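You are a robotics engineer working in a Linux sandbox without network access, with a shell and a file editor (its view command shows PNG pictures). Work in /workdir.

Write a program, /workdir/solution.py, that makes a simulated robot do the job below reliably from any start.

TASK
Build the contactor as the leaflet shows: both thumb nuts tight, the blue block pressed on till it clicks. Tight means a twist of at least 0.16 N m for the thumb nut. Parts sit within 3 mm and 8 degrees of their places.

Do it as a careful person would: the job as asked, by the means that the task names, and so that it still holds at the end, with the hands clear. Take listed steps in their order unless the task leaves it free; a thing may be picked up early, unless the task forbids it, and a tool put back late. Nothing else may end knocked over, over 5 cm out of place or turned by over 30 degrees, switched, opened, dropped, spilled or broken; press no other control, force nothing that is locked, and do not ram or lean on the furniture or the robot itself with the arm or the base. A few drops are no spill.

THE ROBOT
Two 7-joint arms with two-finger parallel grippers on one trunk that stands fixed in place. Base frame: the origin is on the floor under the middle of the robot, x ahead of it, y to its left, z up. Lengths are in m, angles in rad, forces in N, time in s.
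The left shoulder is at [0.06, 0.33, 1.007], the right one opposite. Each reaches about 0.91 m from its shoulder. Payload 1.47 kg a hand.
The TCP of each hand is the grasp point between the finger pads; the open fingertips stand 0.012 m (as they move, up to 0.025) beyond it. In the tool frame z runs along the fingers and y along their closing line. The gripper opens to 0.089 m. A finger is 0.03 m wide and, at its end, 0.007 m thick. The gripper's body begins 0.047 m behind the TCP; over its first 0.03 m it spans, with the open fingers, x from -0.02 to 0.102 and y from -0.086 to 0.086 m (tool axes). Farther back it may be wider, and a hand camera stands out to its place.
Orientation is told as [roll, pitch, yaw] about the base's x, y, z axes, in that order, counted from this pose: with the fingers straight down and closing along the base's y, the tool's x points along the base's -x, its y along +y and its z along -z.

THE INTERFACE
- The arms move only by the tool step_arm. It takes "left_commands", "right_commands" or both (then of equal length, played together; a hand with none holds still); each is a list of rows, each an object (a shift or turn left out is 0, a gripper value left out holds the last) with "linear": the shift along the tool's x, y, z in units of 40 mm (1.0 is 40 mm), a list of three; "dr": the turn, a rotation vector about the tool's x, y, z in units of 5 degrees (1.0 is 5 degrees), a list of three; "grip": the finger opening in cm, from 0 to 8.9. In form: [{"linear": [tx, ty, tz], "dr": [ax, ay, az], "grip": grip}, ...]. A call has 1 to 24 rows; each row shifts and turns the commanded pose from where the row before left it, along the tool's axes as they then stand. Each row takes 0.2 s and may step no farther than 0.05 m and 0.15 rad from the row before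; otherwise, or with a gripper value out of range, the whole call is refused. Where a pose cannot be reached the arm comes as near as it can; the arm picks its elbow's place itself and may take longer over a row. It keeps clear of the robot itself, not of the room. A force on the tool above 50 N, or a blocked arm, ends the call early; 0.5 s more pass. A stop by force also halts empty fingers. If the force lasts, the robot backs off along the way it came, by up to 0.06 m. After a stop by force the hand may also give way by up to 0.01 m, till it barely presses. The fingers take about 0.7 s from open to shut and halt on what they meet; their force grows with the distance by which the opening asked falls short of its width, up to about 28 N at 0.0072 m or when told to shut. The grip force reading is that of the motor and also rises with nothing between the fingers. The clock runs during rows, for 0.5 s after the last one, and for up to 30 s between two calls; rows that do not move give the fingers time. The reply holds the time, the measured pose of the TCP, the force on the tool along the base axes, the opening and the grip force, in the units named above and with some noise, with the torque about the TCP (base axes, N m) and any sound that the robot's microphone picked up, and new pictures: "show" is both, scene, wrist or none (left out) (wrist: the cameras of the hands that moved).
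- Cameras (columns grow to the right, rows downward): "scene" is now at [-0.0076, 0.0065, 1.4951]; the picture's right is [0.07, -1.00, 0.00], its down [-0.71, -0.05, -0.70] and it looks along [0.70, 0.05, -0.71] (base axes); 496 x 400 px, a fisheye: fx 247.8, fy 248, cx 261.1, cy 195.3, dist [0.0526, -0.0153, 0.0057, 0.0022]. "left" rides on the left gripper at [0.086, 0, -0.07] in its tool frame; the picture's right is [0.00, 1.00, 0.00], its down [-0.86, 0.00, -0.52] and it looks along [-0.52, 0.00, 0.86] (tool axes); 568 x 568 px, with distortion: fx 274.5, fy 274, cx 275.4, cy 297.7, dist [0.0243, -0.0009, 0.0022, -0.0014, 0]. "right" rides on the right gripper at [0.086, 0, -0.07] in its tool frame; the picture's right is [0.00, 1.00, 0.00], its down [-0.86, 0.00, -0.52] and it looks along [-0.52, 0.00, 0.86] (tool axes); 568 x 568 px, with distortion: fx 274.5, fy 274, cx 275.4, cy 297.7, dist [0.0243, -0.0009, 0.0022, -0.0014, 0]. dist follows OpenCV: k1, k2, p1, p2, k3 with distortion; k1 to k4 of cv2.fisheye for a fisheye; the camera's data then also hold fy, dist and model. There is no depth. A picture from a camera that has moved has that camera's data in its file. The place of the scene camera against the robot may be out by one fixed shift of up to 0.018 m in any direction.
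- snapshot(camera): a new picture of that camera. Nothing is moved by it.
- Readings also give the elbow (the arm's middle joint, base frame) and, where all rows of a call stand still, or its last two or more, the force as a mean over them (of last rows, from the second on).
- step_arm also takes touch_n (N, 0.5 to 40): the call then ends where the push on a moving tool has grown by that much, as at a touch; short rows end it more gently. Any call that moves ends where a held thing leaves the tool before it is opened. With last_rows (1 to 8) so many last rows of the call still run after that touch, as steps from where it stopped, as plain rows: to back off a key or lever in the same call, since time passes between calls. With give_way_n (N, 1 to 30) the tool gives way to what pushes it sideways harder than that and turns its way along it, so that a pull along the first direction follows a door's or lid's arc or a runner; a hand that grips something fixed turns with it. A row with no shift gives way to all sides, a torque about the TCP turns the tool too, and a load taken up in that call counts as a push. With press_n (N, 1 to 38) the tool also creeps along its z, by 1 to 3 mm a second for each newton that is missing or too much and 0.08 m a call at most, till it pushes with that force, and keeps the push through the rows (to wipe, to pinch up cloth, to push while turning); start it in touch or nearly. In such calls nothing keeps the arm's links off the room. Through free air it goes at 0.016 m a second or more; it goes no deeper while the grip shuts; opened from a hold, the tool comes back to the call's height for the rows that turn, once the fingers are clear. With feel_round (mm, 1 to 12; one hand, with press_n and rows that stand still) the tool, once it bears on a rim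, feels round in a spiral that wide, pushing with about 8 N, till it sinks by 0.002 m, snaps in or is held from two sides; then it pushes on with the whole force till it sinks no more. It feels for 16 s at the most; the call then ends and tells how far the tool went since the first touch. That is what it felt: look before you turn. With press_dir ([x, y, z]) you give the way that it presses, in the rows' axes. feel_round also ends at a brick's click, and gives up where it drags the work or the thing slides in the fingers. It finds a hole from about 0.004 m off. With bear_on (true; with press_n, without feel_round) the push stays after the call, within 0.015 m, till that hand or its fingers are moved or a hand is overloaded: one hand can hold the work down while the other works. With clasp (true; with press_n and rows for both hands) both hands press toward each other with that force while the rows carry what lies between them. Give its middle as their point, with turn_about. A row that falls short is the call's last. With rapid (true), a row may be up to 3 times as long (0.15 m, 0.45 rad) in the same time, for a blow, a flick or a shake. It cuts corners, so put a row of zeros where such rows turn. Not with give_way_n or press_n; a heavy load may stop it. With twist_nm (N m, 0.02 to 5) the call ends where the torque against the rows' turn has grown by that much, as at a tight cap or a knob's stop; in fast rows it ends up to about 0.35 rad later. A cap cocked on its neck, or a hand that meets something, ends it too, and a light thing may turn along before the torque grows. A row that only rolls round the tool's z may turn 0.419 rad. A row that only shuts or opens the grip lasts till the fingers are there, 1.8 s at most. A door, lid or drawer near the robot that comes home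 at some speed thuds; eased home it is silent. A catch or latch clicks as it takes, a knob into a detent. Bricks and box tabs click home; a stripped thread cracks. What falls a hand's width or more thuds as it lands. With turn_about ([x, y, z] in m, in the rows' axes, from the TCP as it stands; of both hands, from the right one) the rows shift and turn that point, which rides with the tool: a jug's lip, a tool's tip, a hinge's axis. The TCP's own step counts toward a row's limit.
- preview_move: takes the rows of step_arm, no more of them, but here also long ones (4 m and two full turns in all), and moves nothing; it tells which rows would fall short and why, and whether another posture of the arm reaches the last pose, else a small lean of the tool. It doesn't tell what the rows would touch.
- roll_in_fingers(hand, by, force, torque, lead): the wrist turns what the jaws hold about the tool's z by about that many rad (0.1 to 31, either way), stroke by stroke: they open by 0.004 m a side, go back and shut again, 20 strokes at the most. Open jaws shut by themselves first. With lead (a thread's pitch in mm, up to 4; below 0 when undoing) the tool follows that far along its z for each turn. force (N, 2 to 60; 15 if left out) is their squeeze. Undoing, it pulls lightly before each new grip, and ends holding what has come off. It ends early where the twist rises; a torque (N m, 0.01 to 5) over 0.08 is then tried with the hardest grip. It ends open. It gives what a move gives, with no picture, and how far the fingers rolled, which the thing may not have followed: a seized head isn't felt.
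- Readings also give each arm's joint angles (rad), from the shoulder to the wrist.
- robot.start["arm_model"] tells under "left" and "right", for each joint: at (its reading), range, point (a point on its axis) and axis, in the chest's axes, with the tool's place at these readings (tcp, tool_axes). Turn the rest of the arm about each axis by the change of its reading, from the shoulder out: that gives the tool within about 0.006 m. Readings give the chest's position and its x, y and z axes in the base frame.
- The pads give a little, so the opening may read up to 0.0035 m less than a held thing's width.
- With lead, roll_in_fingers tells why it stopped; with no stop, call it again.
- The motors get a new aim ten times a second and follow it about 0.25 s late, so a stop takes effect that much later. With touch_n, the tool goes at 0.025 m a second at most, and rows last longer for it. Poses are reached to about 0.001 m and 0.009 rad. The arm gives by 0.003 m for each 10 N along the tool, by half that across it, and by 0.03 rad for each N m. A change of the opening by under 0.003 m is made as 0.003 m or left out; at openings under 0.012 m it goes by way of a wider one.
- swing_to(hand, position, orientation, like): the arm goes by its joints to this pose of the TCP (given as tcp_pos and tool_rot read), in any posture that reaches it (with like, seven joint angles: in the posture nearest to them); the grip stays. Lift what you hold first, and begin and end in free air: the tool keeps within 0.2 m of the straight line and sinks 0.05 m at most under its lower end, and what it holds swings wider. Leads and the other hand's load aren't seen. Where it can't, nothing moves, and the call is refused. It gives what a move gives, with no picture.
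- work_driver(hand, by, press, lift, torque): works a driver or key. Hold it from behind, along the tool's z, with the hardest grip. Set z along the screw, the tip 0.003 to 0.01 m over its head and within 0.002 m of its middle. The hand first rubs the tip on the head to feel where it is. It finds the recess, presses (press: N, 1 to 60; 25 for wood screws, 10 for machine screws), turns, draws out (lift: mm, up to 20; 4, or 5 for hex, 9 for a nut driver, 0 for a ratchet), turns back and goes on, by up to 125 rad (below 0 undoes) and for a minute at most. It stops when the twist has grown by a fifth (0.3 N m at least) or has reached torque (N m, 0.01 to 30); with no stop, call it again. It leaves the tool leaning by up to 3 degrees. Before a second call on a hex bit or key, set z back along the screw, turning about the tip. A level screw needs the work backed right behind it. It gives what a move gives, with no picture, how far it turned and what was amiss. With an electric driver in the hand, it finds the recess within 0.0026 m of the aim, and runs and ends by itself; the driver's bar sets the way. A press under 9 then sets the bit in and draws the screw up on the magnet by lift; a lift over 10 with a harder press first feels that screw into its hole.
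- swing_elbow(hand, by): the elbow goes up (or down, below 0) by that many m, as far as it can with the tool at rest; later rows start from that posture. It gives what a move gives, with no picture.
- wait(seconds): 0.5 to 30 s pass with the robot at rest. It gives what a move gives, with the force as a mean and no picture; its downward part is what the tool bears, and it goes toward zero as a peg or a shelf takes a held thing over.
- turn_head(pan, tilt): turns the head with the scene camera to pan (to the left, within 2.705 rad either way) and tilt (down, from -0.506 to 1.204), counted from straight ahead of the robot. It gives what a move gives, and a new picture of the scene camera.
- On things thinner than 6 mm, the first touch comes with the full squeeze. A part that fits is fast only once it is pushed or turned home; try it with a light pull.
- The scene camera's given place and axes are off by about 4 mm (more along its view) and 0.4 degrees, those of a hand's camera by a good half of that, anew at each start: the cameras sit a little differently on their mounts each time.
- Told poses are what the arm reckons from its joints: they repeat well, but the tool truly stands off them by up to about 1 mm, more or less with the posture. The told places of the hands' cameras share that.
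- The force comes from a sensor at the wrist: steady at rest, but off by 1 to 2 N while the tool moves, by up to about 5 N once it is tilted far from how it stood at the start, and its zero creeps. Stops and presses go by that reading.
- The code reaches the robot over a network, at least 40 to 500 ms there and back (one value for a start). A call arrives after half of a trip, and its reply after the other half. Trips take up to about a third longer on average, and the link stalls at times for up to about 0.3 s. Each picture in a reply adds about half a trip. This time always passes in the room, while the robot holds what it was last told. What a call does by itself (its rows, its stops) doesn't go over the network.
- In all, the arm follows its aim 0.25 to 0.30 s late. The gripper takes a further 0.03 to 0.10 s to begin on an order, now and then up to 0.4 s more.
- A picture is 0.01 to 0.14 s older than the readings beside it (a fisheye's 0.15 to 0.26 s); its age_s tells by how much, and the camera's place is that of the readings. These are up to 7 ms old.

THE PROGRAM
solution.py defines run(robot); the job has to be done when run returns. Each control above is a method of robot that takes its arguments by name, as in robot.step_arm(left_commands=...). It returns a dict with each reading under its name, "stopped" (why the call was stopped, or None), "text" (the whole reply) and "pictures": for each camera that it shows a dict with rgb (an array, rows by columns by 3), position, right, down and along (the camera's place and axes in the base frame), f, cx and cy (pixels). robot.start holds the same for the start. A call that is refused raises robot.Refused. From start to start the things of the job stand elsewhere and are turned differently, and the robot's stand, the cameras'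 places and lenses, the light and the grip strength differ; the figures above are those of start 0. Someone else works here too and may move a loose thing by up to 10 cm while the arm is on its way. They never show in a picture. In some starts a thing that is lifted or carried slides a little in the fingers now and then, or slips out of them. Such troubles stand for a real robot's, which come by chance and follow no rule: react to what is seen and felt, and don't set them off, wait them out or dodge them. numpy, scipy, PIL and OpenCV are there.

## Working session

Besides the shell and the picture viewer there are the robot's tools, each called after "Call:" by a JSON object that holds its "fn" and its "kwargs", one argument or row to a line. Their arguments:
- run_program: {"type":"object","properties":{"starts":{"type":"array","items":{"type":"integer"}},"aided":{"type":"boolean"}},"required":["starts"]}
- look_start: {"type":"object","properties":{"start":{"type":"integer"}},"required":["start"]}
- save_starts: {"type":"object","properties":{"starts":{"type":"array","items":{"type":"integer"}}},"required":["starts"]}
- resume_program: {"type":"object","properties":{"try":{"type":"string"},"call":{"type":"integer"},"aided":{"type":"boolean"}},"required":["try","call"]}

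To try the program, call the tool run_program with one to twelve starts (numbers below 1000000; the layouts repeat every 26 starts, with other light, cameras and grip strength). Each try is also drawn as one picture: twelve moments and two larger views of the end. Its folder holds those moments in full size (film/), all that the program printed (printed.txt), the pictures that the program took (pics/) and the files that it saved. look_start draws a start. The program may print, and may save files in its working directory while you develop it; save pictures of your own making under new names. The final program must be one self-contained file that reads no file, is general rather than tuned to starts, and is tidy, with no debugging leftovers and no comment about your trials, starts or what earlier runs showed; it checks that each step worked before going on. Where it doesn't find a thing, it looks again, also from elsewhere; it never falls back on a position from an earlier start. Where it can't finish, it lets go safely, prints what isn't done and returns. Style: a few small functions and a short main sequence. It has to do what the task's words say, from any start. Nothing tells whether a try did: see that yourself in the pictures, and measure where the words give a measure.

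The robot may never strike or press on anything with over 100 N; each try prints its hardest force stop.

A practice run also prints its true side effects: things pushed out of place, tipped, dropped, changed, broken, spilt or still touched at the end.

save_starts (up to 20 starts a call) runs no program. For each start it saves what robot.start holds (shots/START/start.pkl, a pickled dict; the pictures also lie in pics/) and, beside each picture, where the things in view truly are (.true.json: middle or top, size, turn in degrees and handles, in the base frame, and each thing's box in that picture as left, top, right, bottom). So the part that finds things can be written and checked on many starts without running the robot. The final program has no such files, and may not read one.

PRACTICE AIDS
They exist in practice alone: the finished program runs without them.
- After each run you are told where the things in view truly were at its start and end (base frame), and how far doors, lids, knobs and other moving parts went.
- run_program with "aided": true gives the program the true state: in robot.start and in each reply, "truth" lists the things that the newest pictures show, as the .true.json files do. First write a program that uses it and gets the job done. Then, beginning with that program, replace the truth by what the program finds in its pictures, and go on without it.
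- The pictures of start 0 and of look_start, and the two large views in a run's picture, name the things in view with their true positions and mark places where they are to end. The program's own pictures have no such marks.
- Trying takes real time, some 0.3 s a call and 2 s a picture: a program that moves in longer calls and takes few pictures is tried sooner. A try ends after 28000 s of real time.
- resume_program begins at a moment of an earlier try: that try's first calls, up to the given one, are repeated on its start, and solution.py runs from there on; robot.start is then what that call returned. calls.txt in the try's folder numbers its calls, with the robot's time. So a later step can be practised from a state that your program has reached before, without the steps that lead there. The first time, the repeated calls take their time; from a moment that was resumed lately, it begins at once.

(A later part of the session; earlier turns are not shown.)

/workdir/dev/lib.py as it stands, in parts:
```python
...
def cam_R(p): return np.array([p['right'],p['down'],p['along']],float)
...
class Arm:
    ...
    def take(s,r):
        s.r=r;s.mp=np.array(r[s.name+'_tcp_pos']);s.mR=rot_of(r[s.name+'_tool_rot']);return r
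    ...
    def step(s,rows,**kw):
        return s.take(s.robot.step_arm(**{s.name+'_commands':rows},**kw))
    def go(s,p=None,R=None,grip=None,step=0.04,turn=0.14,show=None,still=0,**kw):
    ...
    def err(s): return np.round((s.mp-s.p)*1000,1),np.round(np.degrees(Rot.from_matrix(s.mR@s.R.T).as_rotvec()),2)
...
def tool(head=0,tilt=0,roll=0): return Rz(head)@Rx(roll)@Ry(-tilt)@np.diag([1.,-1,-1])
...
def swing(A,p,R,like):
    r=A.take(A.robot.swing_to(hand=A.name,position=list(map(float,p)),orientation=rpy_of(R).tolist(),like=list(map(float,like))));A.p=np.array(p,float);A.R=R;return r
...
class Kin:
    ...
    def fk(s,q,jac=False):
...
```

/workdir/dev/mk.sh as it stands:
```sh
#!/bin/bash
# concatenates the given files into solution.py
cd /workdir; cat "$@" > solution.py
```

```bash
head -24 /workdir/runs/007*/printed.txt
```

```text
go [ 1.8 -0.3  0.1] [-0.23  0.   -0.21] 9.1
 still [ 1.2 -0.1 -0.4] [-0.11  0.   -0.21] 9.9
 still [ 1.2 -0.1 -0.3] [-0.11  0.   -0.21] 11.6
 corr [ 0.2  0.4 -0.5] [-0.11  0.   -0.21] 12.5
 corr [-0.2 -0.7  0.6] [-0.11 -0.11  0.32] 13.4
 corr [ 0.2  0.2 -0.5] [ 0.29 -0.23 -0.21] 14.3
go [0.2 0.1 0.2] [-0.17  0.23  0.5 ] 17.4
 still [ 0.3 -0.3  0.2] [-0.11  0.11  0.27] 18.2
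 still [ 0.3 -0.3  0.2] [-0.11  0.11  0.27] 19.9
 corr [-0.9  0.6  0. ] [-0.11  0.17 -0.3 ] 20.9
 corr [0.4 0.1 0.2] [ 0.4  -0.11  0.22] 21.8
 corr [0.2 0.1 0. ] [-0.11  0.17  0.16] 22.7
go [ 0.3 -0.6 -0.3] [ 0.11  0.09 -0.07] 25.7
 still [-0.3 -0.5  0.4] [ 0.    0.09 -0.02] 26.6
 still [-0.3 -0.5  0.4] [ 0.    0.09 -0.02] 28.3
 corr [ 0.   0.2 -0.6] [ 0.    0.09 -0.02] 29.1
 corr [-0.5 -0.6  0.1] [-0.17 -0.37 -0.05] 30.0
 corr [0.8 0.6 0.1] [-0.    0.09  0.02] 30.9
[[-0.3, 0.0, -0.3], [-0.3, 0.0, -0.3], [0.9, -0.3, -0.1], [0.9, -0.2, -0.1], [0.9, -0.2, 0.0], [0.9, -0.2, -0.1], [-0.1, 0.1, -0.2], [0.0, 0.0, -0.1], [0.7, -0.3, -0.4], [-0.2, 0.2, -0.3]]
[[0.1, 0.0, 0.0], [0.1, 0.0, 0.0], [0.1, 0.0, 0.0], [0.1, 0.0, 0.0], [0.1, 0.0, 0.0], [0.1, 0.0, 0.0], [0.1, 0.0, 0.0], [0.1, 0.0, 0.0], [0.3, 0.6, 0.0], [0.1, -0.3, 0.1]]
[[0.0, 0.1, 0.0], [-0.1, 0.1, 0.0], [0.0, 0.2, 1.1], [0.0, 0.1, 1.0], [0.0, 0.1, 1.0], [0.0, 0.1, 1.0], [0.0, 0.1, 1.0], [-0.1, 0.1, 0.0], [-0.1, 0.3, 1.1], [-0.2, 0.4, 0.0]]
2 0.0196 0.1; 1.8 0.0196 0.0; 1.4 0.0136 0.1; 1.0 0.0092 0.1; 0.6 0.0064 0.1; 0 0.0 20.3; 1.0 0.01 0.1; 3 0.03 0.0; 
{'name': 'contactor base', 'centre': [0.591, 0.0, 0.804], 'size': [0.176, 0.066, 0.128], 'yaw': -91.0, 'tilt': 0, 'foot_top_z': [0.74, 0.868]}
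0 20 True stud top above tips 7.4 [-0.4, -0.3, 0.5] 0.014
```

```bash
cd /workdir
cat > dev/e5.py <<'E'

def run(robot):
    R=Arm(robot,'right');LOG=[]
    swing(R,[0.58,-0.05,0.95],tool(0,0),[0.5,0,0,2,0,1,0])
    R.go([0.58,-0.0,0.86]);R.step([{}]*3)
    for ax in range(3):
        for d in [.2]*14+[-.2]*14:
            v=np.zeros(3);v[ax]=d/1000
            r=R.step([{'linear':list(R.R.T@v/.04)}],show='wrist');r['pictures']['right'].pop('rgb');LOG.append((v,r))
    pickle.dump((robot.start,LOG),open('log.pkl','wb'))
    print(robot.preview_move(right_commands=[{'linear':[0,0,.01]}]))
E
dev/mk.sh dev/lib.py dev/e5.py
cat > dev/t3.py <<'E'
exec(open('dev/lib.py').read())
import glob
from scipy.optimize import least_squares
st,LOG=pickle.load(open(sorted(glob.glob('runs/*/log.pkl'))[-1],'rb'))
K=Kin(st,'right');p=st['pictures']['right']
Rm=K.R0.T@cam_R(p).T
c=np.zeros(3);q0=None
np.set_printoptions(precision=1,floatmode='fixed')
for v,r in LOG:
    c+=v*1000;R=cam_R(r['pictures']['right']).T@Rm.T
    def f(q):
        a,B,J,P=K.fk(q,True)
        return np.r_[a-r['right_tcp_pos'],Rot.from_matrix(B@R.T).as_rotvec(),P[3]-r['right_elbow']]
    q=least_squares(f,r['right_joint angles']).x
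    if q0 is None:q0=q;p0=np.array(r['right_tcp_pos'])
    print(round(c.sum(),1),(np.array(r['right_tcp_pos'])-p0)*1000,(q-q0)*1000)
E
```

```text
(no output)
```

Call:
{"fn": "run_program", "kwargs": {
  "starts": [3],
  "aided": true
}}

```text
start 3: the program ran to its end; ended at 87 s after 88 calls; force stops 0; side effects: none; picture: runs/008_start3/film.png
truly, at the start (base frame, m): contactor base middle [0.761, 0.0, 0.804], turned -92.0 degrees; buffer pad middle [0.584, 0.196, 0.752], turned -90.0 degrees; magnet core middle [0.659, 0.196, 0.766], turned -90.0 degrees; contactor coil middle [0.599, 0.326, 0.76], turned -90.0 degrees; return spring middle [0.684, 0.351, 0.77], turned -90.0 degrees; return spring middle [0.684, 0.301, 0.77], turned -90.0 degrees; armature carrier middle [0.744, 0.231, 0.774], turned -90.0 degrees; contactor housing middle [0.829, 0.292, 0.788], turned -90.0 degrees; copper terminal middle [0.574, -0.16, 0.754], turned 90.0 degrees; copper terminal middle [0.658, -0.16, 0.754], turned -90.0 degrees; contact bridge middle [0.73, -0.16, 0.752], turned -90.0 degrees; copper terminal middle [0.574, -0.21, 0.754], turned 90.0 degrees; copper terminal middle [0.658, -0.21, 0.754], turned -90.0 degrees; contact bridge middle [0.73, -0.21, 0.752], turned -90.0 degrees; copper terminal middle [0.574, -0.26, 0.754], turned 90.0 degrees; copper terminal middle [0.658, -0.26, 0.754], turned -90.0 degrees
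truly, at the end (base frame, m): contactor base middle [0.761, 0.0, 0.804], turned -92.0 degrees; buffer pad middle [0.584, 0.196, 0.752], turned -90.0 degrees; magnet core middle [0.659, 0.196, 0.766], turned -90.0 degrees; contactor coil middle [0.599, 0.326, 0.76], turned -90.0 degrees; return spring middle [0.684, 0.351, 0.77], turned -90.0 degrees; armature carrier middle [0.744, 0.231, 0.774], turned -90.0 degrees; contactor housing middle [0.829, 0.292, 0.788], turned -90.0 degrees; copper terminal middle [0.574, -0.16, 0.754], turned 90.0 degrees; copper terminal middle [0.658, -0.16, 0.754], turned -90.0 degrees; copper terminal middle [0.574, -0.21, 0.754], turned 90.0 degrees; copper terminal middle [0.658, -0.21, 0.754], turned -90.0 degrees; contact bridge middle [0.73, -0.21, 0.752], turned -90.0 degrees; copper terminal middle [0.574, -0.26, 0.754], turned 90.0 degrees; copper terminal middle [0.658, -0.26, 0.754], turned -90.0 degrees; contact bridge middle [0.73, -0.26, 0.752], turned -90.0 degrees; arc cover middle [0.825, -0.27, 0.769], turned -90.0 degrees
{'stopped': None, 'text': 'every row is in reach', 'every row is in reach': '', 'truth': [{'name': 'contactor base', 'centre': [0.761, 0.0, 0.804], 'size': [0.176, 0.066, 0.128], 'yaw': -92.0, 'tilt': 0, 'foot_top_z': [0.74, 0.868]}, {'name': 'buffer pad', 'centre': [0.584, 0.196, 0.752], 'size': [0.067, 0.018, 0.008], 'yaw': -90.0, 'tilt': 0, 'foot_top_z': [0.748, 0.756]}, {'name': 'magnet core', 'centre': [0.659, 0.196, 0.766], 'size': [0.068, 0.018, 0.036], 'yaw': -90.0, 'tilt': 0, 'foot_top_z': [0.748, 0.784]}, {'name': 'contactor coil', 'centre': [0.599, 0.326, 0.76], 'size': [0.049, 0.046, 0.024], 'yaw': -90.0, 'tilt': 0, 'foot_top_z': [0.748, 0.772]}, {'name': 'return spring', 'centre': [0.684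, 0.351, 0.77], 'size': [0.013, 0.013, 0.044], 'yaw': -90.0, 'tilt': 0, 'foot_top_z': [0.748, 0.792]}, {'name': 'armature carrier', 'centre': [0.744, 0.231, 0.774], 'size': [0.141, 0.018, 0.052], 'yaw': -90.0, 'tilt': 0, 'foot_top_z': [0.748, 0.8]}, {'name': 'contactor housing', 'centre': [0.829, 0.292, 0.788], 'size': [0.15, 0.058, 0.08], 'yaw': -90.0, 'tilt': 0, 'foot_top_z': [0.748, 0.828]}, {'name': 'copper terminal', 'centre': [0.574, -0.16, 0.754], 'size': [0.014, 0.036, 0.011], 'yaw': 90.0, 'tilt': 0, 'foot_top_z': [0.748, 0.759]}, {'name': 'copper terminal', 'centre': [0.658, -0.16, 0.754], 'size': [0.014, 0.036, 0.011], 'yaw': -90.0, 'tilt': 0, 'foot_top_z': [0.748, 0.759]}, {'name': 'copper terminal', 'centre': [0.574, -0.21, 0.754], 'size': [0.014, 0.036, 0.011], 'yaw': 90.0, 'tilt': 0, 'foot_top_z': [0.748, 0.759]}, {'name': 'copper terminal', 'centre': [0.658, -0.21, 0.754], 'size': [0.014, 0.036, 0.011], 'yaw': -90.0, 'tilt': 0, 'foot_top_z': [0.748, 0.759]}, {'name': 'contact bridge', 'centre': [0.73, -0.21, 0.752], 'size': [0.014, 0.032, 0.009], 'yaw': -90.0, 'tilt': 0, 'foot_top_z': [0.748, 0.757]}, {'name': 'copper terminal', 'centre': [0.574, -0.26, 0.754], 'size': [0.014, 0.036, 0.011], 'yaw': 90.0, 'tilt': 0, 'foot_top_z': [0.748, 0.759]}, {'name': 'copper terminal', 'centre': [0.658, -0.26, 0.754], 'size': [0.014, 0.036, 0.011], 'yaw': -90.0, 'tilt': 0, 'foot_top_z': [0.748, 0.759]}, {'name': 'contact bridge', 'centre': [0.73, -0.26, 0.752], 'size': [0.014, 0.032, 0.009], 'yaw': -90.0, 'tilt': 0, 'foot_top_z': [0.748, 0.757]}, {'name': 'arc cover', 'centre': [0.825, -0.27, 0.769], 'size': [0.15, 0.058, 0.043], 'yaw': -90.0, 'tilt': 0, 'foot_top_z': [0.748, 0.791]}], 'pictures': {}}
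```

```bash
cd /workdir; python3 dev/t3.py | tr -s ' ' | sed 's/-0\.0/0/g; s/ 0\.0/ 0/g'
```

```text
0.2 [0.0 0 0] [0.0 0 0 0 0 0 0]
0.4 [0.0 0 0] [0.0 0 0 0 0 0 0]
0.6 [ 1.3 0.5 -0.2] [-5.6 4.4 6.2 -6.9 -3.8 2.0 2.3]
0.8 [ 1.1 0.5 -0.2] [-5.6 4.1 6.6 -6.5 -4.1 2.0 2.6]
1.0 [ 1.1 0.5 -0.2] [-5.6 4.1 6.6 -6.5 -4.1 2.0 2.6]
1.2 [ 1.1 0.5 -0.2] [-5.6 4.1 6.6 -6.5 -4.1 2.0 2.6]
1.4 [ 1.1 0.5 -0.2] [-5.6 4.1 6.6 -6.5 -4.1 2.0 2.6]
1.6 [2.5 0.1 0.1] [ -7.5 7.6 6.5 -12.8 -3.9 4.5 0.7]
1.8 [2.3 0.1 0] [ -4.0 6.8 2.3 -11.2 -1.2 4.1 -0.7]
2.0 [2.4 0.1 0] [ -4.0 7.0 2.1 -11.5 -1.1 4.2 -0.9]
2.2 [2.3 0.1 0] [ -4.0 6.8 2.3 -11.2 -1.2 4.1 -0.7]
2.4 [2.3 0.1 0] [ -4.0 6.8 2.3 -11.2 -1.2 4.1 -0.7]
2.6 [ 3.3 -0.1 -0.1] [ -7.5 8.7 5.2 -14.3 -3.2 5.1 -0.8]
2.8 [ 3.2 -0.1 -0.2] [ -7.6 8.7 5.5 -14.1 -3.4 5.1 -0.6]
2.6 [ 3.2 -0.1 -0.2] [ -7.6 8.7 5.5 -14.0 -3.5 5.0 -0.5]
2.4 [ 3.2 -0.1 -0.2] [ -7.6 8.7 5.5 -14.0 -3.5 5.0 -0.5]
2.2 [ 2.1 0.2 -0.3] [ -4.1 6.9 2.7 -10.5 -1.5 3.7 -0.4]
2.0 [ 2.3 0.2 -0.1] [ -4.0 6.9 2.4 -11.0 -1.2 3.8 -0.7]
1.8 [ 2.2 0.2 -0.1] [ -4.0 6.8 2.5 -10.9 -1.3 4.0 -0.5]
1.6 [ 2.2 0.2 -0.1] [ -4.0 6.8 2.5 -10.9 -1.3 4.0 -0.5]
1.4 [ 2.2 0.2 -0.1] [ -4.0 6.8 2.5 -10.9 -1.3 4.0 -0.5]
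1.2 [ 2.2 0.2 -0.1] [ -4.0 6.8 2.5 -10.9 -1.3 4.0 -0.5]
1.0 [ 1.2 0.6 -0.4] [-5.1 4.7 6.0 -7.0 -3.9 2.0 2.2]
0.8 [ 1.3 0.6 -0.3] [-5.1 4.8 5.8 -7.3 -3.7 2.2 2.1]
0.6 [ 1.3 0.6 -0.3] [-5.1 4.8 5.8 -7.3 -3.7 2.2 2.1]
0.4 [ 1.3 0.5 -0.3] [-5.0 4.7 5.6 -7.1 -3.5 2.1 1.8]
0.2 [ 1.3 0.5 -0.3] [-5.0 4.7 5.6 -7.1 -3.5 2.1 1.8]
0.0 [-0.1 -0.1 -0.2] [-0.2 -0.3 0.2 1.1 -0.1 -0.8 -0.1]
0.2 [ 0 -0.1 -0.3] [-0.2 -0.1 0.1 1.0 0 -0.9 -0.2]
0.4 [0.2 0.9 0.1] [-1.1 2.0 2.7 -3.8 -2.0 1.6 2.3]
0.6 [0.2 0.8 0.1] [-1.1 1.9 2.4 -3.6 -1.7 1.5 2.1]
0.8 [0.2 0.8 0.1] [-1.1 1.9 2.4 -3.6 -1.7 1.5 2.1]
1.0 [0.2 0.8 0.1] [-1.1 1.9 2.4 -3.6 -1.7 1.5 2.1]
1.2 [0.2 0.8 0.1] [-1.1 1.9 2.4 -3.6 -1.7 1.5 2.1]
1.4 [ 0.8 2.0 -0.2] [ -1.4 7.2 4.0 -11.1 -2.6 3.7 3.8]
1.6 [ 0.8 1.9 -0.2] [ 1.0 6.0 0.8 -9.2 -0.6 3.4 2.4]
1.8 [ 0.8 1.9 -0.2] [ 1.0 6.0 0.8 -9.2 -0.6 3.4 2.4]
2.0 [ 0.8 1.9 -0.2] [ 1.0 6.0 0.8 -9.2 -0.6 3.4 2.4]
2.2 [ 0.8 1.9 -0.2] [ 1.0 6.0 0.8 -9.2 -0.6 3.4 2.4]
2.4 [0.0 3.0 0] [ 0 7.3 4.8 -11.6 -3.1 4.0 6.4]
2.6 [ 0 2.9 -0.2] [ 0.1 7.4 4.6 -11.2 -2.9 3.6 6.1]
2.8 [ 0 2.9 -0.1] [ 0.1 7.3 4.5 -11.4 -2.9 3.9 6.1]
2.6 [ 0 2.9 -0.2] [ 0.1 7.4 4.6 -11.2 -2.9 3.6 6.1]
2.4 [ 0 2.9 -0.2] [ 0.1 7.4 4.6 -11.2 -2.9 3.6 6.1]
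2.2 [ 0 2.9 -0.2] [ 0.1 7.4 4.6 -11.2 -2.9 3.6 6.1]
2.0 [ 0.7 1.5 -0.3] [ 1.7 5.6 -0.6 -8.1 0.4 2.6 1.1]
1.8 [ 0.7 1.6 -0.2] [ 1.7 5.6 -0.4 -8.4 0.2 2.8 1.4]
1.6 [ 0.7 1.6 -0.3] [ 1.6 5.6 -0.3 -8.2 0.2 2.6 1.4]
1.4 [ 0.7 1.6 -0.3] [ 1.6 5.6 -0.3 -8.2 0.2 2.6 1.4]
1.2 [ 0.7 1.6 -0.3] [ 1.6 5.6 -0.3 -8.2 0.2 2.6 1.4]
1.0 [ 0.2 0.7 -0.3] [-1.4 2.5 2.9 -3.3 -2.2 0.7 2.4]
0.8 [ 0.2 0.8 -0.2] [-1.5 2.5 3.1 -3.6 -2.3 0.8 2.5]
0.6 [ 0.2 0.8 -0.2] [-1.5 2.5 3.1 -3.6 -2.3 0.8 2.5]
0.4 [ 0.2 0.8 -0.2] [-1.5 2.5 3.1 -3.6 -2.4 0.8 2.6]
0.2 [ 0.2 0.8 -0.2] [-1.5 2.5 3.1 -3.6 -2.3 0.8 2.5]
0.0 [ 0.2 0.8 -0.2] [-1.5 2.5 3.1 -3.6 -2.3 0.8 2.5]
0.2 [ 0.2 0.8 -0.2] [-1.5 2.5 3.1 -3.6 -2.3 0.8 2.5]
0.4 [ 0.2 0.8 -0.2] [-1.5 2.5 3.1 -3.6 -2.3 0.8 2.5]
0.6 [ 0 -0.4 1.0] [-0.5 -0.6 -0.2 -1.6 -0.2 1.8 -0.1]
0.8 [-0.1 -0.3 0.7] [-0.6 -0.3 0.4 -1.3 -0.5 1.8 0.2]
1.0 [-0.1 -0.3 0.8] [-0.6 -0.4 0.3 -1.4 -0.5 1.9 0.2]
1.2 [-0.1 -0.3 0.8] [-0.6 -0.4 0.3 -1.4 -0.5 1.9 0.2]
1.4 [-0.1 -0.3 0.8] [-0.6 -0.4 0.3 -1.4 -0.5 1.9 0.2]
1.6 [-0.3 -0.2 1.9] [-8.1 -2.6 10.3 -1.8 -7.2 3.6 4.3]
1.8 [-0.3 -0.2 1.8] [ 0.2 -1.7 -0.4 -2.3 -0.2 4.1 0.1]
2.0 [-0.3 -0.2 1.8] [ 0.2 -1.7 -0.4 -2.3 -0.2 4.1 0.1]
2.2 [-0.3 -0.2 1.8] [ 0.2 -1.7 -0.4 -2.3 -0.2 4.1 0.1]
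2.4 [-0.3 -0.2 1.8] [ 0.2 -1.7 -0.4 -2.3 -0.2 4.1 0.1]
2.6 [0.4 0.7 2.8] [-0.3 -0.7 0.9 -7.2 -1.1 7.5 1.4]
2.8 [0.3 0.6 2.6] [-0.3 -0.6 0.8 -6.8 -1.1 7.5 1.3]
2.6 [0.3 0.6 2.7] [-0.2 -0.7 0.8 -6.9 -1.1 7.6 1.3]
2.4 [0.3 0.6 2.6] [-0.3 -0.7 0.8 -6.7 -1.0 7.4 1.3]
2.2 [0.0 0.6 1.6] [-0.5 -0.4 1.6 -4.4 -1.6 5.2 1.8]
2.0 [0.1 0.7 1.7] [-0.5 -0.3 1.7 -4.7 -1.6 5.1 1.8]
1.8 [0.1 0.7 1.7] [-0.5 -0.3 1.7 -4.7 -1.6 5.1 1.8]
1.6 [0.1 0.7 1.7] [-0.5 -0.3 1.7 -4.7 -1.6 5.1 1.8]
1.4 [0.1 0.7 1.7] [-0.5 -0.3 1.7 -4.7 -1.6 5.1 1.8]
1.2 [0.1 0.7 1.7] [-0.5 -0.3 1.7 -4.7 -1.6 5.1 1.8]
1.0 [0.0 0.7 0.4] [-0.7 2.0 1.9 -4.5 -1.2 2.8 1.8]
0.8 [0.1 0.8 0.6] [-0.7 2.0 1.9 -5.0 -1.1 2.9 1.7]
0.6 [0.1 0.8 0.6] [-0.7 2.0 2.0 -5.0 -1.2 3.1 1.8]
0.4 [0.0 0.8 0.6] [-0.8 1.9 2.1 -4.8 -1.3 3.0 2.0]
0.2 [0.0 0.8 0.6] [-0.8 1.9 2.1 -4.8 -1.3 3.0 2.0]
0.0 [ 0 0.5 -0.5] [-0.7 2.4 1.8 -2.5 -1.2 0.6 1.4]
```

```bash
cd /workdir
cat > dev/e6.py <<'E'

def run(robot):
    LOG=[]
    L=Arm(robot,'left');R=Arm(robot,'right')
    swing(L,[0.5,0.36,1.03],tool(0,15),[0,0,0,2,0,1,0])
    swing(R,[0.5,-0.36,1.03],tool(0,15),[0,0,0,2,0,1,0])
    for A,s in ((L,1),(R,-1)):
        V=[(.56,.27,1.0,0,25),(.67,.27,.98,0,31),(.62,.03,1.0,0,31),(.62,.2,.95,0,15),(.70,.26,.87,0,30),(.63,.27,.87,-90,0),(.63,.27,.87,0,0),(.63,.27,.87,90,0),(.66,.33,.835,0,5)]
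        for x,y,z,h,t in V:
            r=A.go([x,y*s,z],tool(h,t),show='wrist',still=1);LOG.append((A.name,r))
            if np.abs(A.err()[0]).max()>3: print('short',x,y,z,h,t,A.err())
        q=r[A.name+'_joint angles']
        r=A.take(robot.swing_elbow(hand=A.name,by=0.1));print(q,r[A.name+'_joint angles'],A.err()[0])
        A.go([0.5,0.36*s,1.03],tool(0,15))
    pickle.dump((robot.start,LOG),open('log.pkl','wb'))
E
dev/mk.sh dev/lib.py dev/e6.py
```

```text
(no output)
```

Call:
{"fn": "run_program", "kwargs": {
  "starts": [27,32,40,44,46,47,35,31],
  "aided": true
}}

```text
start 27: the program ran to its end; ended at 60 s after 24 calls; force stops 0; side effects: none; picture: runs/009_start27/film.png
truly, at the start (base frame, m): contactor base middle [0.731, 0.033, 0.804], turned -54.0 degrees; buffer pad middle [0.578, 0.271, 0.752], turned -101.0 degrees; magnet core middle [0.652, 0.256, 0.766], turned -101.0 degrees; contactor coil middle [0.618, 0.395, 0.76], turned -101.0 degrees; armature carrier middle [0.742, 0.274, 0.774], turned -101.0 degrees; contactor housing middle [0.837, 0.316, 0.788], turned -101.0 degrees; copper terminal middle [0.576, -0.248, 0.754], turned 103.0 degrees; copper terminal middle [0.659, -0.229, 0.754], turned -77.0 degrees; contact bridge middle [0.729, -0.213, 0.752], turned -77.0 degrees; copper terminal middle [0.587, -0.297, 0.754], turned 103.0 degrees; copper terminal middle [0.67, -0.278, 0.754], turned -77.0 degrees; contact bridge middle [0.74, -0.262, 0.752], turned -77.0 degrees; copper terminal middle [0.598, -0.345, 0.754], turned 103.0 degrees; copper terminal middle [0.681, -0.327, 0.754], turned -77.0 degrees; contact bridge middle [0.751, -0.311, 0.752], turned -77.0 degrees; arc cover middle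 [0.846, -0.3, 0.769], turned -77.0 degrees
truly, at the end (base frame, m): contactor base middle [0.731, 0.033, 0.804], turned -54.0 degrees; buffer pad middle [0.578, 0.271, 0.752], turned -101.0 degrees; magnet core middle [0.652, 0.256, 0.766], turned -101.0 degrees; contactor coil middle [0.618, 0.395, 0.76], turned -101.0 degrees; return spring middle [0.707, 0.403, 0.77], turned -101.0 degrees; return spring middle [0.697, 0.354, 0.77], turned -101.0 degrees; armature carrier middle [0.742, 0.274, 0.774], turned -101.0 degrees; contactor housing middle [0.837, 0.316, 0.788], turned -101.0 degrees; copper terminal middle [0.576, -0.248, 0.754], turned 103.0 degrees; copper terminal middle [0.659, -0.229, 0.754], turned -77.0 degrees; contact bridge middle [0.729, -0.213, 0.752], turned -77.0 degrees; copper terminal middle [0.587, -0.297, 0.754], turned 103.0 degrees; copper terminal middle [0.67, -0.278, 0.754], turned -77.0 degrees; contact bridge middle [0.74, -0.262, 0.752], turned -77.0 degrees; copper terminal middle [0.598, -0.345, 0.754], turned 103.0 degrees; copper terminal middle [0.681, -0.327, 0.754], turned -77.0 degrees
[-0.293, 0.55, 0.34, 1.74, -0.244, 0.806, 0.155] [-0.293, 0.548, 0.34, 1.742, -0.244, 0.806, 0.157] [ 0.3  0.3 -0.2]
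[-0.051, 0.518, 0.059, 1.754, -0.049, 0.784, 0.033] [-0.051, 0.517, 0.059, 1.754, -0.049, 0.784, 0.031] [-0.6  0.   0.1]

start 32: the program ran to its end; ended at 57 s after 24 calls; force stops 0; side effects: none; picture: runs/009_start32/film.png
truly, at the start (base frame, m): contactor base middle [0.761, -0.03, 0.804], turned -107.0 degrees; buffer pad middle [0.589, 0.278, 0.752], turned -104.0 degrees; magnet core middle [0.662, 0.26, 0.766], turned -104.0 degrees; contactor coil middle [0.635, 0.401, 0.76], turned -104.0 degrees; return spring middle [0.724, 0.404, 0.77], turned -104.0 degrees; return spring middle [0.712, 0.356, 0.77], turned -104.0 degrees; armature carrier middle [0.753, 0.273, 0.774], turned -104.0 degrees; contactor housing middle [0.85, 0.311, 0.788], turned -104.0 degrees; copper terminal middle [0.584, -0.193, 0.754], turned 85.0 degrees; copper terminal middle [0.668, -0.201, 0.754], turned -95.0 degrees; contact bridge middle [0.739, -0.208, 0.752], turned -95.0 degrees; copper terminal middle [0.579, -0.243, 0.754], turned 85.0 degrees; copper terminal middle [0.663, -0.251, 0.754], turned -95.0 degrees; contact bridge middle [0.735, -0.258, 0.752], turned -95.0 degrees; copper terminal middle [0.575, -0.293, 0.754], turned 85.0 degrees; copper terminal middle [0.659, -0.301, 0.754], turned -95.0 degrees
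truly, at the end (base frame, m): contactor base middle [0.761, -0.03, 0.804], turned -107.0 degrees; buffer pad middle [0.589, 0.278, 0.752], turned -104.0 degrees; magnet core middle [0.662, 0.26, 0.766], turned -104.0 degrees; contactor coil middle [0.635, 0.401, 0.76], turned -104.0 degrees; return spring middle [0.724, 0.404, 0.77], turned -104.0 degrees; return spring middle [0.712, 0.356, 0.77], turned -104.0 degrees; armature carrier middle [0.753, 0.273, 0.774], turned -104.0 degrees; contactor housing middle [0.85, 0.311, 0.788], turned -104.0 degrees; copper terminal middle [0.584, -0.193, 0.754], turned 85.0 degrees; copper terminal middle [0.668, -0.201, 0.754], turned -95.0 degrees; contact bridge middle [0.739, -0.208, 0.752], turned -95.0 degrees; copper terminal middle [0.579, -0.243, 0.754], turned 85.0 degrees; copper terminal middle [0.663, -0.251, 0.754], turned -95.0 degrees; contact bridge middle [0.735, -0.258, 0.752], turned -95.0 degrees; copper terminal middle [0.575, -0.293, 0.754], turned 85.0 degrees; copper terminal middle [0.659, -0.301, 0.754], turned -95.0 degrees
[-0.312, 0.552, 0.361, 1.744, -0.253, 0.806, 0.157] [-0.312, 0.552, 0.36, 1.744, -0.253, 0.806, 0.159] [-0.3  0.4 -0.5]
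[-0.056, 0.52, 0.065, 1.751, -0.044, 0.787, 0.03] [-0.058, 0.52, 0.065, 1.751, -0.044, 0.787, 0.028] [-0.3 -0.1  0.2]

start 40: the program ran to its end; ended at 67 s after 24 calls; force stops 0; side effects: none; picture: runs/009_start40/film.png
truly, at the start (base frame, m): contactor base middle [0.703, 0.008, 0.804], turned -68.0 degrees; buffer pad middle [0.619, 0.225, 0.752], turned -92.0 degrees; magnet core middle [0.694, 0.223, 0.766], turned -92.0 degrees; contactor coil middle [0.638, 0.355, 0.76], turned -92.0 degrees; return spring middle [0.722, 0.327, 0.77], turned -92.0 degrees; armature carrier middle [0.78, 0.255, 0.774], turned -92.0 degrees; contactor housing middle [0.867, 0.312, 0.788], turned -92.0 degrees; copper terminal middle [0.605, -0.146, 0.754], turned 83.0 degrees; copper terminal middle [0.689, -0.156, 0.754], turned -97.0 degrees; contact bridge middle [0.76, -0.166, 0.752], turned -97.0 degrees; copper terminal middle [0.599, -0.195, 0.754], turned 83.0 degrees; copper terminal middle [0.683, -0.206, 0.754], turned -97.0 degrees; contact bridge middle [0.754, -0.215, 0.752], turned -97.0 degrees; copper terminal middle [0.593, -0.245, 0.754], turned 83.0 degrees; copper terminal middle [0.676, -0.256, 0.754], turned -97.0 degrees; contact bridge middle [0.748, -0.265, 0.752], turned -97.0 degrees
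truly, at the end (base frame, m): contactor base middle [0.703, 0.008, 0.804], turned -68.0 degrees; buffer pad middle [0.619, 0.225, 0.752], turned -92.0 degrees; magnet core middle [0.694, 0.223, 0.766], turned -92.0 degrees; contactor coil middle [0.638, 0.355, 0.76], turned -92.0 degrees; return spring middle [0.724, 0.377, 0.77], turned -92.0 degrees; return spring middle [0.722, 0.327, 0.77], turned -92.0 degrees; armature carrier middle [0.78, 0.255, 0.774], turned -92.0 degrees; contactor housing middle [0.867, 0.312, 0.788], turned -92.0 degrees; copper terminal middle [0.605, -0.146, 0.754], turned 83.0 degrees; copper terminal middle [0.689, -0.156, 0.754], turned -97.0 degrees; contact bridge middle [0.76, -0.166, 0.752], turned -97.0 degrees; copper terminal middle [0.599, -0.195, 0.754], turned 83.0 degrees; copper terminal middle [0.683, -0.206, 0.754], turned -97.0 degrees; contact bridge middle [0.754, -0.215, 0.752], turned -97.0 degrees; copper terminal middle [0.593, -0.245, 0.754], turned 83.0 degrees; copper terminal middle [0.676, -0.256, 0.754], turned -97.0 degrees
[-0.297, 0.545, 0.346, 1.747, -0.253, 0.803, 0.166] [-0.298, 0.545, 0.346, 1.747, -0.251, 0.803, 0.166] [-0.3  0.3  0.5]
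[-0.058, 0.517, 0.065, 1.758, -0.042, 0.778, 0.024] [-0.058, 0.518, 0.065, 1.756, -0.042, 0.778, 0.024] [ 0.1 -0.4  0. ]

start 44: the program ran to its end; ended at 69 s after 24 calls; force stops 0; side effects: none; picture: runs/009_start44/film.png
truly, at the start (base frame, m): contactor base middle [0.79, 0.004, 0.804], turned -66.0 degrees; buffer pad middle [0.623, 0.216, 0.752], turned -75.0 degrees; magnet core middle [0.695, 0.235, 0.766], turned -75.0 degrees; contactor coil middle [0.604, 0.346, 0.76], turned -75.0 degrees; return spring middle [0.68, 0.392, 0.77], turned -75.0 degrees; return spring middle [0.693, 0.343, 0.77], turned -75.0 degrees; armature carrier middle [0.769, 0.291, 0.774], turned -75.0 degrees; contactor housing middle [0.836, 0.37, 0.788], turned -75.0 degrees; copper terminal middle [0.562, -0.215, 0.754], turned 92.0 degrees; copper terminal middle [0.646, -0.213, 0.754], turned -88.0 degrees; contact bridge middle [0.718, -0.211, 0.752], turned -88.0 degrees; copper terminal middle [0.563, -0.265, 0.754], turned 92.0 degrees; copper terminal middle [0.648, -0.263, 0.754], turned -88.0 degrees; contact bridge middle [0.719, -0.261, 0.752], turned -88.0 degrees; copper terminal middle [0.564, -0.315, 0.754], turned 92.0 degrees; copper terminal middle [0.649, -0.313, 0.754], turned -88.0 degrees
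truly, at the end (base frame, m): contactor base middle [0.79, 0.004, 0.804], turned -66.0 degrees; buffer pad middle [0.623, 0.216, 0.752], turned -75.0 degrees; magnet core middle [0.695, 0.235, 0.766], turned -75.0 degrees; contactor coil middle [0.604, 0.346, 0.76], turned -75.0 degrees; return spring middle [0.68, 0.392, 0.77], turned -75.0 degrees; return spring middle [0.693, 0.343, 0.77], turned -75.0 degrees; armature carrier middle [0.769, 0.291, 0.774], turned -75.0 degrees; contactor housing middle [0.836, 0.37, 0.788], turned -75.0 degrees; copper terminal middle [0.562, -0.215, 0.754], turned 92.0 degrees; copper terminal middle [0.646, -0.213, 0.754], turned -88.0 degrees; contact bridge middle [0.718, -0.211, 0.752], turned -88.0 degrees; copper terminal middle [0.563, -0.265, 0.754], turned 92.0 degrees; copper terminal middle [0.648, -0.263, 0.754], turned -88.0 degrees; contact bridge middle [0.719, -0.261, 0.752], turned -88.0 degrees; copper terminal middle [0.564, -0.315, 0.754], turned 92.0 degrees; copper terminal middle [0.649, -0.313, 0.754], turned -88.0 degrees
[-0.304, 0.553, 0.353, 1.735, -0.25, 0.815, 0.157] [-0.302, 0.553, 0.353, 1.735, -0.25, 0.815, 0.159] [ 0.4 -0.2  0. ]
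[-0.061, 0.522, 0.07, 1.751, -0.045, 0.784, 0.033] [-0.061, 0.522, 0.07, 1.752, -0.047, 0.784, 0.033] [-0.3  0.1 -1. ]

start 46: the program ran to its end; ended at 59 s after 24 calls; force stops 0; side effects: none; picture: runs/009_start46/film.png
truly, at the start (base frame, m): contactor base middle [0.794, 0.02, 0.804], turned -97.0 degrees; buffer pad middle [0.593, 0.241, 0.752], turned -99.0 degrees; magnet core middle [0.667, 0.229, 0.766], turned -99.0 degrees; contactor coil middle [0.628, 0.367, 0.76], turned -99.0 degrees; return spring middle [0.708, 0.329, 0.77], turned -99.0 degrees; armature carrier middle [0.756, 0.251, 0.774], turned -99.0 degrees; contactor housing middle [0.85, 0.297, 0.788], turned -99.0 degrees; copper terminal middle [0.585, -0.16, 0.754], turned 92.0 degrees; copper terminal middle [0.67, -0.156, 0.754], turned -88.0 degrees; contact bridge middle [0.742, -0.154, 0.752], turned -88.0 degrees; copper terminal middle [0.587, -0.21, 0.754], turned 92.0 degrees; copper terminal middle [0.672, -0.206, 0.754], turned -88.0 degrees; contact bridge middle [0.744, -0.204, 0.752], turned -88.0 degrees; copper terminal middle [0.589, -0.26, 0.754], turned 92.0 degrees; copper terminal middle [0.674, -0.256, 0.754], turned -88.0 degrees; contact bridge middle [0.746, -0.254, 0.752], turned -88.0 degrees
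truly, at the end (base frame, m): contactor base middle [0.794, 0.02, 0.804], turned -97.0 degrees; buffer pad middle [0.593, 0.241, 0.752], turned -99.0 degrees; magnet core middle [0.667, 0.229, 0.766], turned -99.0 degrees; contactor coil middle [0.628, 0.367, 0.76], turned -99.0 degrees; return spring middle [0.716, 0.379, 0.77], turned -99.0 degrees; return spring middle [0.708, 0.329, 0.77], turned -99.0 degrees; armature carrier middle [0.756, 0.251, 0.774], turned -99.0 degrees; contactor housing middle [0.85, 0.297, 0.788], turned -99.0 degrees; copper terminal middle [0.585, -0.16, 0.754], turned 92.0 degrees; copper terminal middle [0.67, -0.156, 0.754], turned -88.0 degrees; contact bridge middle [0.742, -0.154, 0.752], turned -88.0 degrees; copper terminal middle [0.587, -0.21, 0.754], turned 92.0 degrees; copper terminal middle [0.672, -0.206, 0.754], turned -88.0 degrees; contact bridge middle [0.744, -0.204, 0.752], turned -88.0 degrees; copper terminal middle [0.589, -0.26, 0.754], turned 92.0 degrees; copper terminal middle [0.674, -0.256, 0.754], turned -88.0 degrees
[-0.297, 0.546, 0.346, 1.744, -0.251, 0.805, 0.159] [-0.297, 0.546, 0.344, 1.744, -0.251, 0.805, 0.161] [0.2 0.1 0.2]
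[-0.058, 0.518, 0.068, 1.754, -0.052, 0.782, 0.035] [-0.059, 0.517, 0.068, 1.754, -0.052, 0.782, 0.035] [-0.1  0.1  0.3]

start 47: the program ran to its end; ended at 68 s after 24 calls; force stops 0; side effects: none; picture: runs/009_start47/film.png
truly, at the start (base frame, m): contactor base middle [0.746, 0.015, 0.804], turned -113.0 degrees; buffer pad middle [0.619, 0.211, 0.752], turned -78.0 degrees; magnet core middle [0.693, 0.227, 0.766], turned -78.0 degrees; contactor coil middle [0.606, 0.342, 0.76], turned -78.0 degrees; return spring middle [0.684, 0.384, 0.77], turned -78.0 degrees; armature carrier middle [0.768, 0.28, 0.774], turned -78.0 degrees; contactor housing middle [0.838, 0.356, 0.788], turned -78.0 degrees; copper terminal middle [0.586, -0.207, 0.754], turned 95.0 degrees; copper terminal middle [0.67, -0.2, 0.754], turned -85.0 degrees; contact bridge middle [0.742, -0.194, 0.752], turned -85.0 degrees; copper terminal middle [0.59, -0.257, 0.754], turned 95.0 degrees; copper terminal middle [0.674, -0.25, 0.754], turned -85.0 degrees; contact bridge middle [0.746, -0.244, 0.752], turned -85.0 degrees; copper terminal middle [0.594, -0.307, 0.754], turned 95.0 degrees; copper terminal middle [0.679, -0.3, 0.754], turned -85.0 degrees; contact bridge middle [0.75, -0.294, 0.752], turned -85.0 degrees
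truly, at the end (base frame, m): contactor base middle [0.746, 0.015, 0.804], turned -113.0 degrees; buffer pad middle [0.619, 0.211, 0.752], turned -78.0 degrees; magnet core middle [0.693, 0.227, 0.766], turned -78.0 degrees; contactor coil middle [0.606, 0.342, 0.76], turned -78.0 degrees; return spring middle [0.684, 0.384, 0.77], turned -78.0 degrees; return spring middle [0.695, 0.335, 0.77], turned -78.0 degrees; armature carrier middle [0.768, 0.28, 0.774], turned -78.0 degrees; contactor housing middle [0.838, 0.356, 0.788], turned -78.0 degrees; copper terminal middle [0.586, -0.207, 0.754], turned 95.0 degrees; copper terminal middle [0.67, -0.2, 0.754], turned -85.0 degrees; contact bridge middle [0.742, -0.194, 0.752], turned -85.0 degrees; copper terminal middle [0.59, -0.257, 0.754], turned 95.0 degrees; copper terminal middle [0.674, -0.25, 0.754], turned -85.0 degrees; contact bridge middle [0.746, -0.244, 0.752], turned -85.0 degrees; copper terminal middle [0.594, -0.307, 0.754], turned 95.0 degrees; copper terminal middle [0.679, -0.3, 0.754], turned -85.0 degrees
[-0.3, 0.55, 0.347, 1.744, -0.248, 0.805, 0.161] [-0.3, 0.55, 0.347, 1.744, -0.248, 0.805, 0.162] [ 0.1  0.6 -0.7]
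[-0.054, 0.518, 0.061, 1.754, -0.045, 0.78, 0.024] [-0.054, 0.518, 0.061, 1.754, -0.045, 0.78, 0.024] [ 0.5 -0.5  0.6]

start 35: the program ran to its end; ended at 67 s after 24 calls; force stops 0; side effects: none; picture: runs/009_start35/film.png
truly, at the start (base frame, m): contactor base middle [0.784, -0.032, 0.804], turned -89.0 degrees; buffer pad middle [0.568, 0.197, 0.752], turned -95.0 degrees; magnet core middle [0.642, 0.19, 0.766], turned -95.0 degrees; contactor coil middle [0.595, 0.325, 0.76], turned -95.0 degrees; return spring middle [0.682, 0.342, 0.77], turned -95.0 degrees; armature carrier middle [0.73, 0.217, 0.774], turned -95.0 degrees; contactor housing middle [0.821, 0.269, 0.788], turned -95.0 degrees; copper terminal middle [0.575, -0.196, 0.754], turned 92.0 degrees; copper terminal middle [0.659, -0.193, 0.754], turned -88.0 degrees; contact bridge middle [0.731, -0.19, 0.752], turned -88.0 degrees; copper terminal middle [0.577, -0.246, 0.754], turned 92.0 degrees; copper terminal middle [0.661, -0.242, 0.754], turned -88.0 degrees; contact bridge middle [0.733, -0.24, 0.752], turned -88.0 degrees; copper terminal middle [0.579, -0.296, 0.754], turned 92.0 degrees; copper terminal middle [0.663, -0.292, 0.754], turned -88.0 degrees; contact bridge middle [0.735, -0.29, 0.752], turned -88.0 degrees
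truly, at the end (base frame, m): contactor base middle [0.784, -0.032, 0.804], turned -89.0 degrees; buffer pad middle [0.568, 0.197, 0.752], turned -95.0 degrees; magnet core middle [0.642, 0.19, 0.766], turned -95.0 degrees; contactor coil middle [0.595, 0.325, 0.76], turned -95.0 degrees; return spring middle [0.682, 0.342, 0.77], turned -95.0 degrees; return spring middle [0.677, 0.292, 0.77], turned -95.0 degrees; armature carrier middle [0.73, 0.217, 0.774], turned -95.0 degrees; contactor housing middle [0.821, 0.269, 0.788], turned -95.0 degrees; copper terminal middle [0.575, -0.196, 0.754], turned 92.0 degrees; copper terminal middle [0.659, -0.193, 0.754], turned -88.0 degrees; contact bridge middle [0.731, -0.19, 0.752], turned -88.0 degrees; copper terminal middle [0.577, -0.246, 0.754], turned 92.0 degrees; copper terminal middle [0.661, -0.242, 0.754], turned -88.0 degrees; contact bridge middle [0.733, -0.24, 0.752], turned -88.0 degrees; copper terminal middle [0.579, -0.296, 0.754], turned 92.0 degrees; copper terminal middle [0.663, -0.292, 0.754], turned -88.0 degrees
[-0.304, 0.548, 0.354, 1.749, -0.253, 0.801, 0.157] [-0.304, 0.548, 0.354, 1.749, -0.253, 0.801, 0.159] [-0.1 -1.  -0.3]
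[-0.058, 0.522, 0.066, 1.749, -0.042, 0.785, 0.03] [-0.058, 0.522, 0.066, 1.749, -0.044, 0.785, 0.028] [ 0.   0.4 -0.2]

start 31: the program ran to its end; ended at 67 s after 24 calls; force stops 0; side effects: none; picture: runs/009_start31/film.png
truly, at the start (base frame, m): contactor base middle [0.717, -0.002, 0.804], turned -84.0 degrees; buffer pad middle [0.627, 0.188, 0.752], turned -78.0 degrees; magnet core middle [0.701, 0.203, 0.766], turned -78.0 degrees; contactor coil middle [0.615, 0.318, 0.76], turned -78.0 degrees; return spring middle [0.703, 0.311, 0.77], turned -78.0 degrees; armature carrier middle [0.777, 0.255, 0.774], turned -78.0 degrees; contactor housing middle [0.847, 0.331, 0.788], turned -78.0 degrees; copper terminal middle [0.578, -0.19, 0.754], turned 90.0 degrees; copper terminal middle [0.662, -0.191, 0.754], turned -90.0 degrees; contact bridge middle [0.734, -0.191, 0.752], turned -90.0 degrees; copper terminal middle [0.577, -0.24, 0.754], turned 90.0 degrees; copper terminal middle [0.662, -0.241, 0.754], turned -90.0 degrees; contact bridge middle [0.733, -0.241, 0.752], turned -90.0 degrees; copper terminal middle [0.577, -0.29, 0.754], turned 90.0 degrees; copper terminal middle [0.661, -0.291, 0.754], turned -90.0 degrees; contact bridge middle [0.733, -0.291, 0.752], turned -90.0 degrees
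truly, at the end (base frame, m): contactor base middle [0.717, -0.002, 0.804], turned -84.0 degrees; buffer pad middle [0.627, 0.188, 0.752], turned -78.0 degrees; magnet core middle [0.701, 0.203, 0.766], turned -78.0 degrees; contactor coil middle [0.615, 0.318, 0.76], turned -78.0 degrees; return spring middle [0.693, 0.36, 0.77], turned -78.0 degrees; return spring middle [0.703, 0.311, 0.77], turned -78.0 degrees; armature carrier middle [0.777, 0.255, 0.774], turned -78.0 degrees; contactor housing middle [0.847, 0.331, 0.788], turned -78.0 degrees; copper terminal middle [0.578, -0.19, 0.754], turned 90.0 degrees; copper terminal middle [0.662, -0.191, 0.754], turned -90.0 degrees; contact bridge middle [0.734, -0.191, 0.752], turned -90.0 degrees; copper terminal middle [0.577, -0.24, 0.754], turned 90.0 degrees; copper terminal middle [0.662, -0.241, 0.754], turned -90.0 degrees; contact bridge middle [0.733, -0.241, 0.752], turned -90.0 degrees; copper terminal middle [0.577, -0.29, 0.754], turned 90.0 degrees; copper terminal middle [0.661, -0.291, 0.754], turned -90.0 degrees
[-0.304, 0.55, 0.354, 1.742, -0.257, 0.812, 0.162] [-0.304, 0.55, 0.354, 1.742, -0.257, 0.812, 0.164] [ 0.  -0.2  0.3]
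[-0.052, 0.522, 0.059, 1.751, -0.044, 0.785, 0.033] [-0.052, 0.522, 0.059, 1.751, -0.044, 0.785, 0.031] [ 0.  -0.1 -0.5]
```

```bash
cd /workdir; ls runs; df -h . | tail -1
```

```text
002_start1
004_start6
005_start3
006_start3
007_start3
008_start3
009_start27
009_start31
009_start32
009_start35
009_start40
009_start44
009_start46
009_start47
/dev/vda        252G  1.9G   80G   3% /
```

```bash
cd /workdir; cat > dev/t4.py <<'E'
import pickle,glob,numpy as np,cv2
ims=[]
for k,f in enumerate(sorted(glob.glob('runs/009*/log.pkl'))):
    st,L=pickle.load(open(f,'rb'))
    o=[]
    for i in (1,6,10,15):
        n,r=L[i];im=r['pictures'][n]['rgb'];p=im[:480].reshape(-1,3).astype(float)
        m=(p.max(1)/ (p.min(1)+1)<1.3)&(p.min(1)>80)
        o.append((np.median(im[535:560,200:360].reshape(-1,3),0).astype(int).tolist(),np.median(p[m],0).astype(int).tolist()))
    print(o)
    n,r=L[1 if k%2 else 10];ims.append(cv2.resize(r['pictures'][n]['rgb'][:500,:,::-1],None,fx=.7,fy=.7,interpolation=cv2.INTER_AREA))
cv2.imwrite('pics/a.png',np.vstack([np.hstack(ims[:4]),np.hstack(ims[4:])]))
E
python3 dev/t4.py
```

```text
[([183, 175, 167], [112, 115, 106]), ([146, 139, 131], [125, 120, 112]), ([201, 196, 190], [106, 130, 121]), ([158, 158, 152], [161, 159, 152])]
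[([199, 198, 194], [129, 131, 124]), ([150, 149, 145], [119, 120, 115]), ([237, 241, 239], [159, 164, 159]), ([176, 182, 179], [151, 156, 152])]
[([177, 177, 179], [118, 120, 119]), ([157, 156, 157], [128, 130, 129]), ([196, 195, 197], [139, 141, 140]), ([152, 153, 154], [137, 138, 138])]
[([229, 219, 207], [98, 117, 104]), ([201, 192, 179], [155, 149, 137]), ([237, 225, 213], [107, 132, 118]), ([197, 188, 175], [175, 167, 155])]
[([207, 207, 208], [132, 134, 129]), ([163, 163, 162], [129, 132, 129]), ([199, 208, 212], [131, 139, 140]), ([152, 161, 165], [125, 133, 134])]
[([255, 255, 255], [142, 144, 133]), ([226, 224, 216], [151, 151, 142]), ([228, 224, 214], [100, 123, 109]), ([217, 209, 194], [174, 167, 152])]
[([192, 188, 185], [124, 124, 117]), ([154, 151, 146], [122, 122, 117]), ([242, 236, 228], [127, 129, 120]), ([171, 169, 162], [140, 139, 132])]
[([221, 217, 211], [125, 124, 115]), ([166, 162, 156], [135, 133, 127]), ([231, 220, 215], [100, 124, 114]), ([184, 177, 171], [163, 156, 148])]
```

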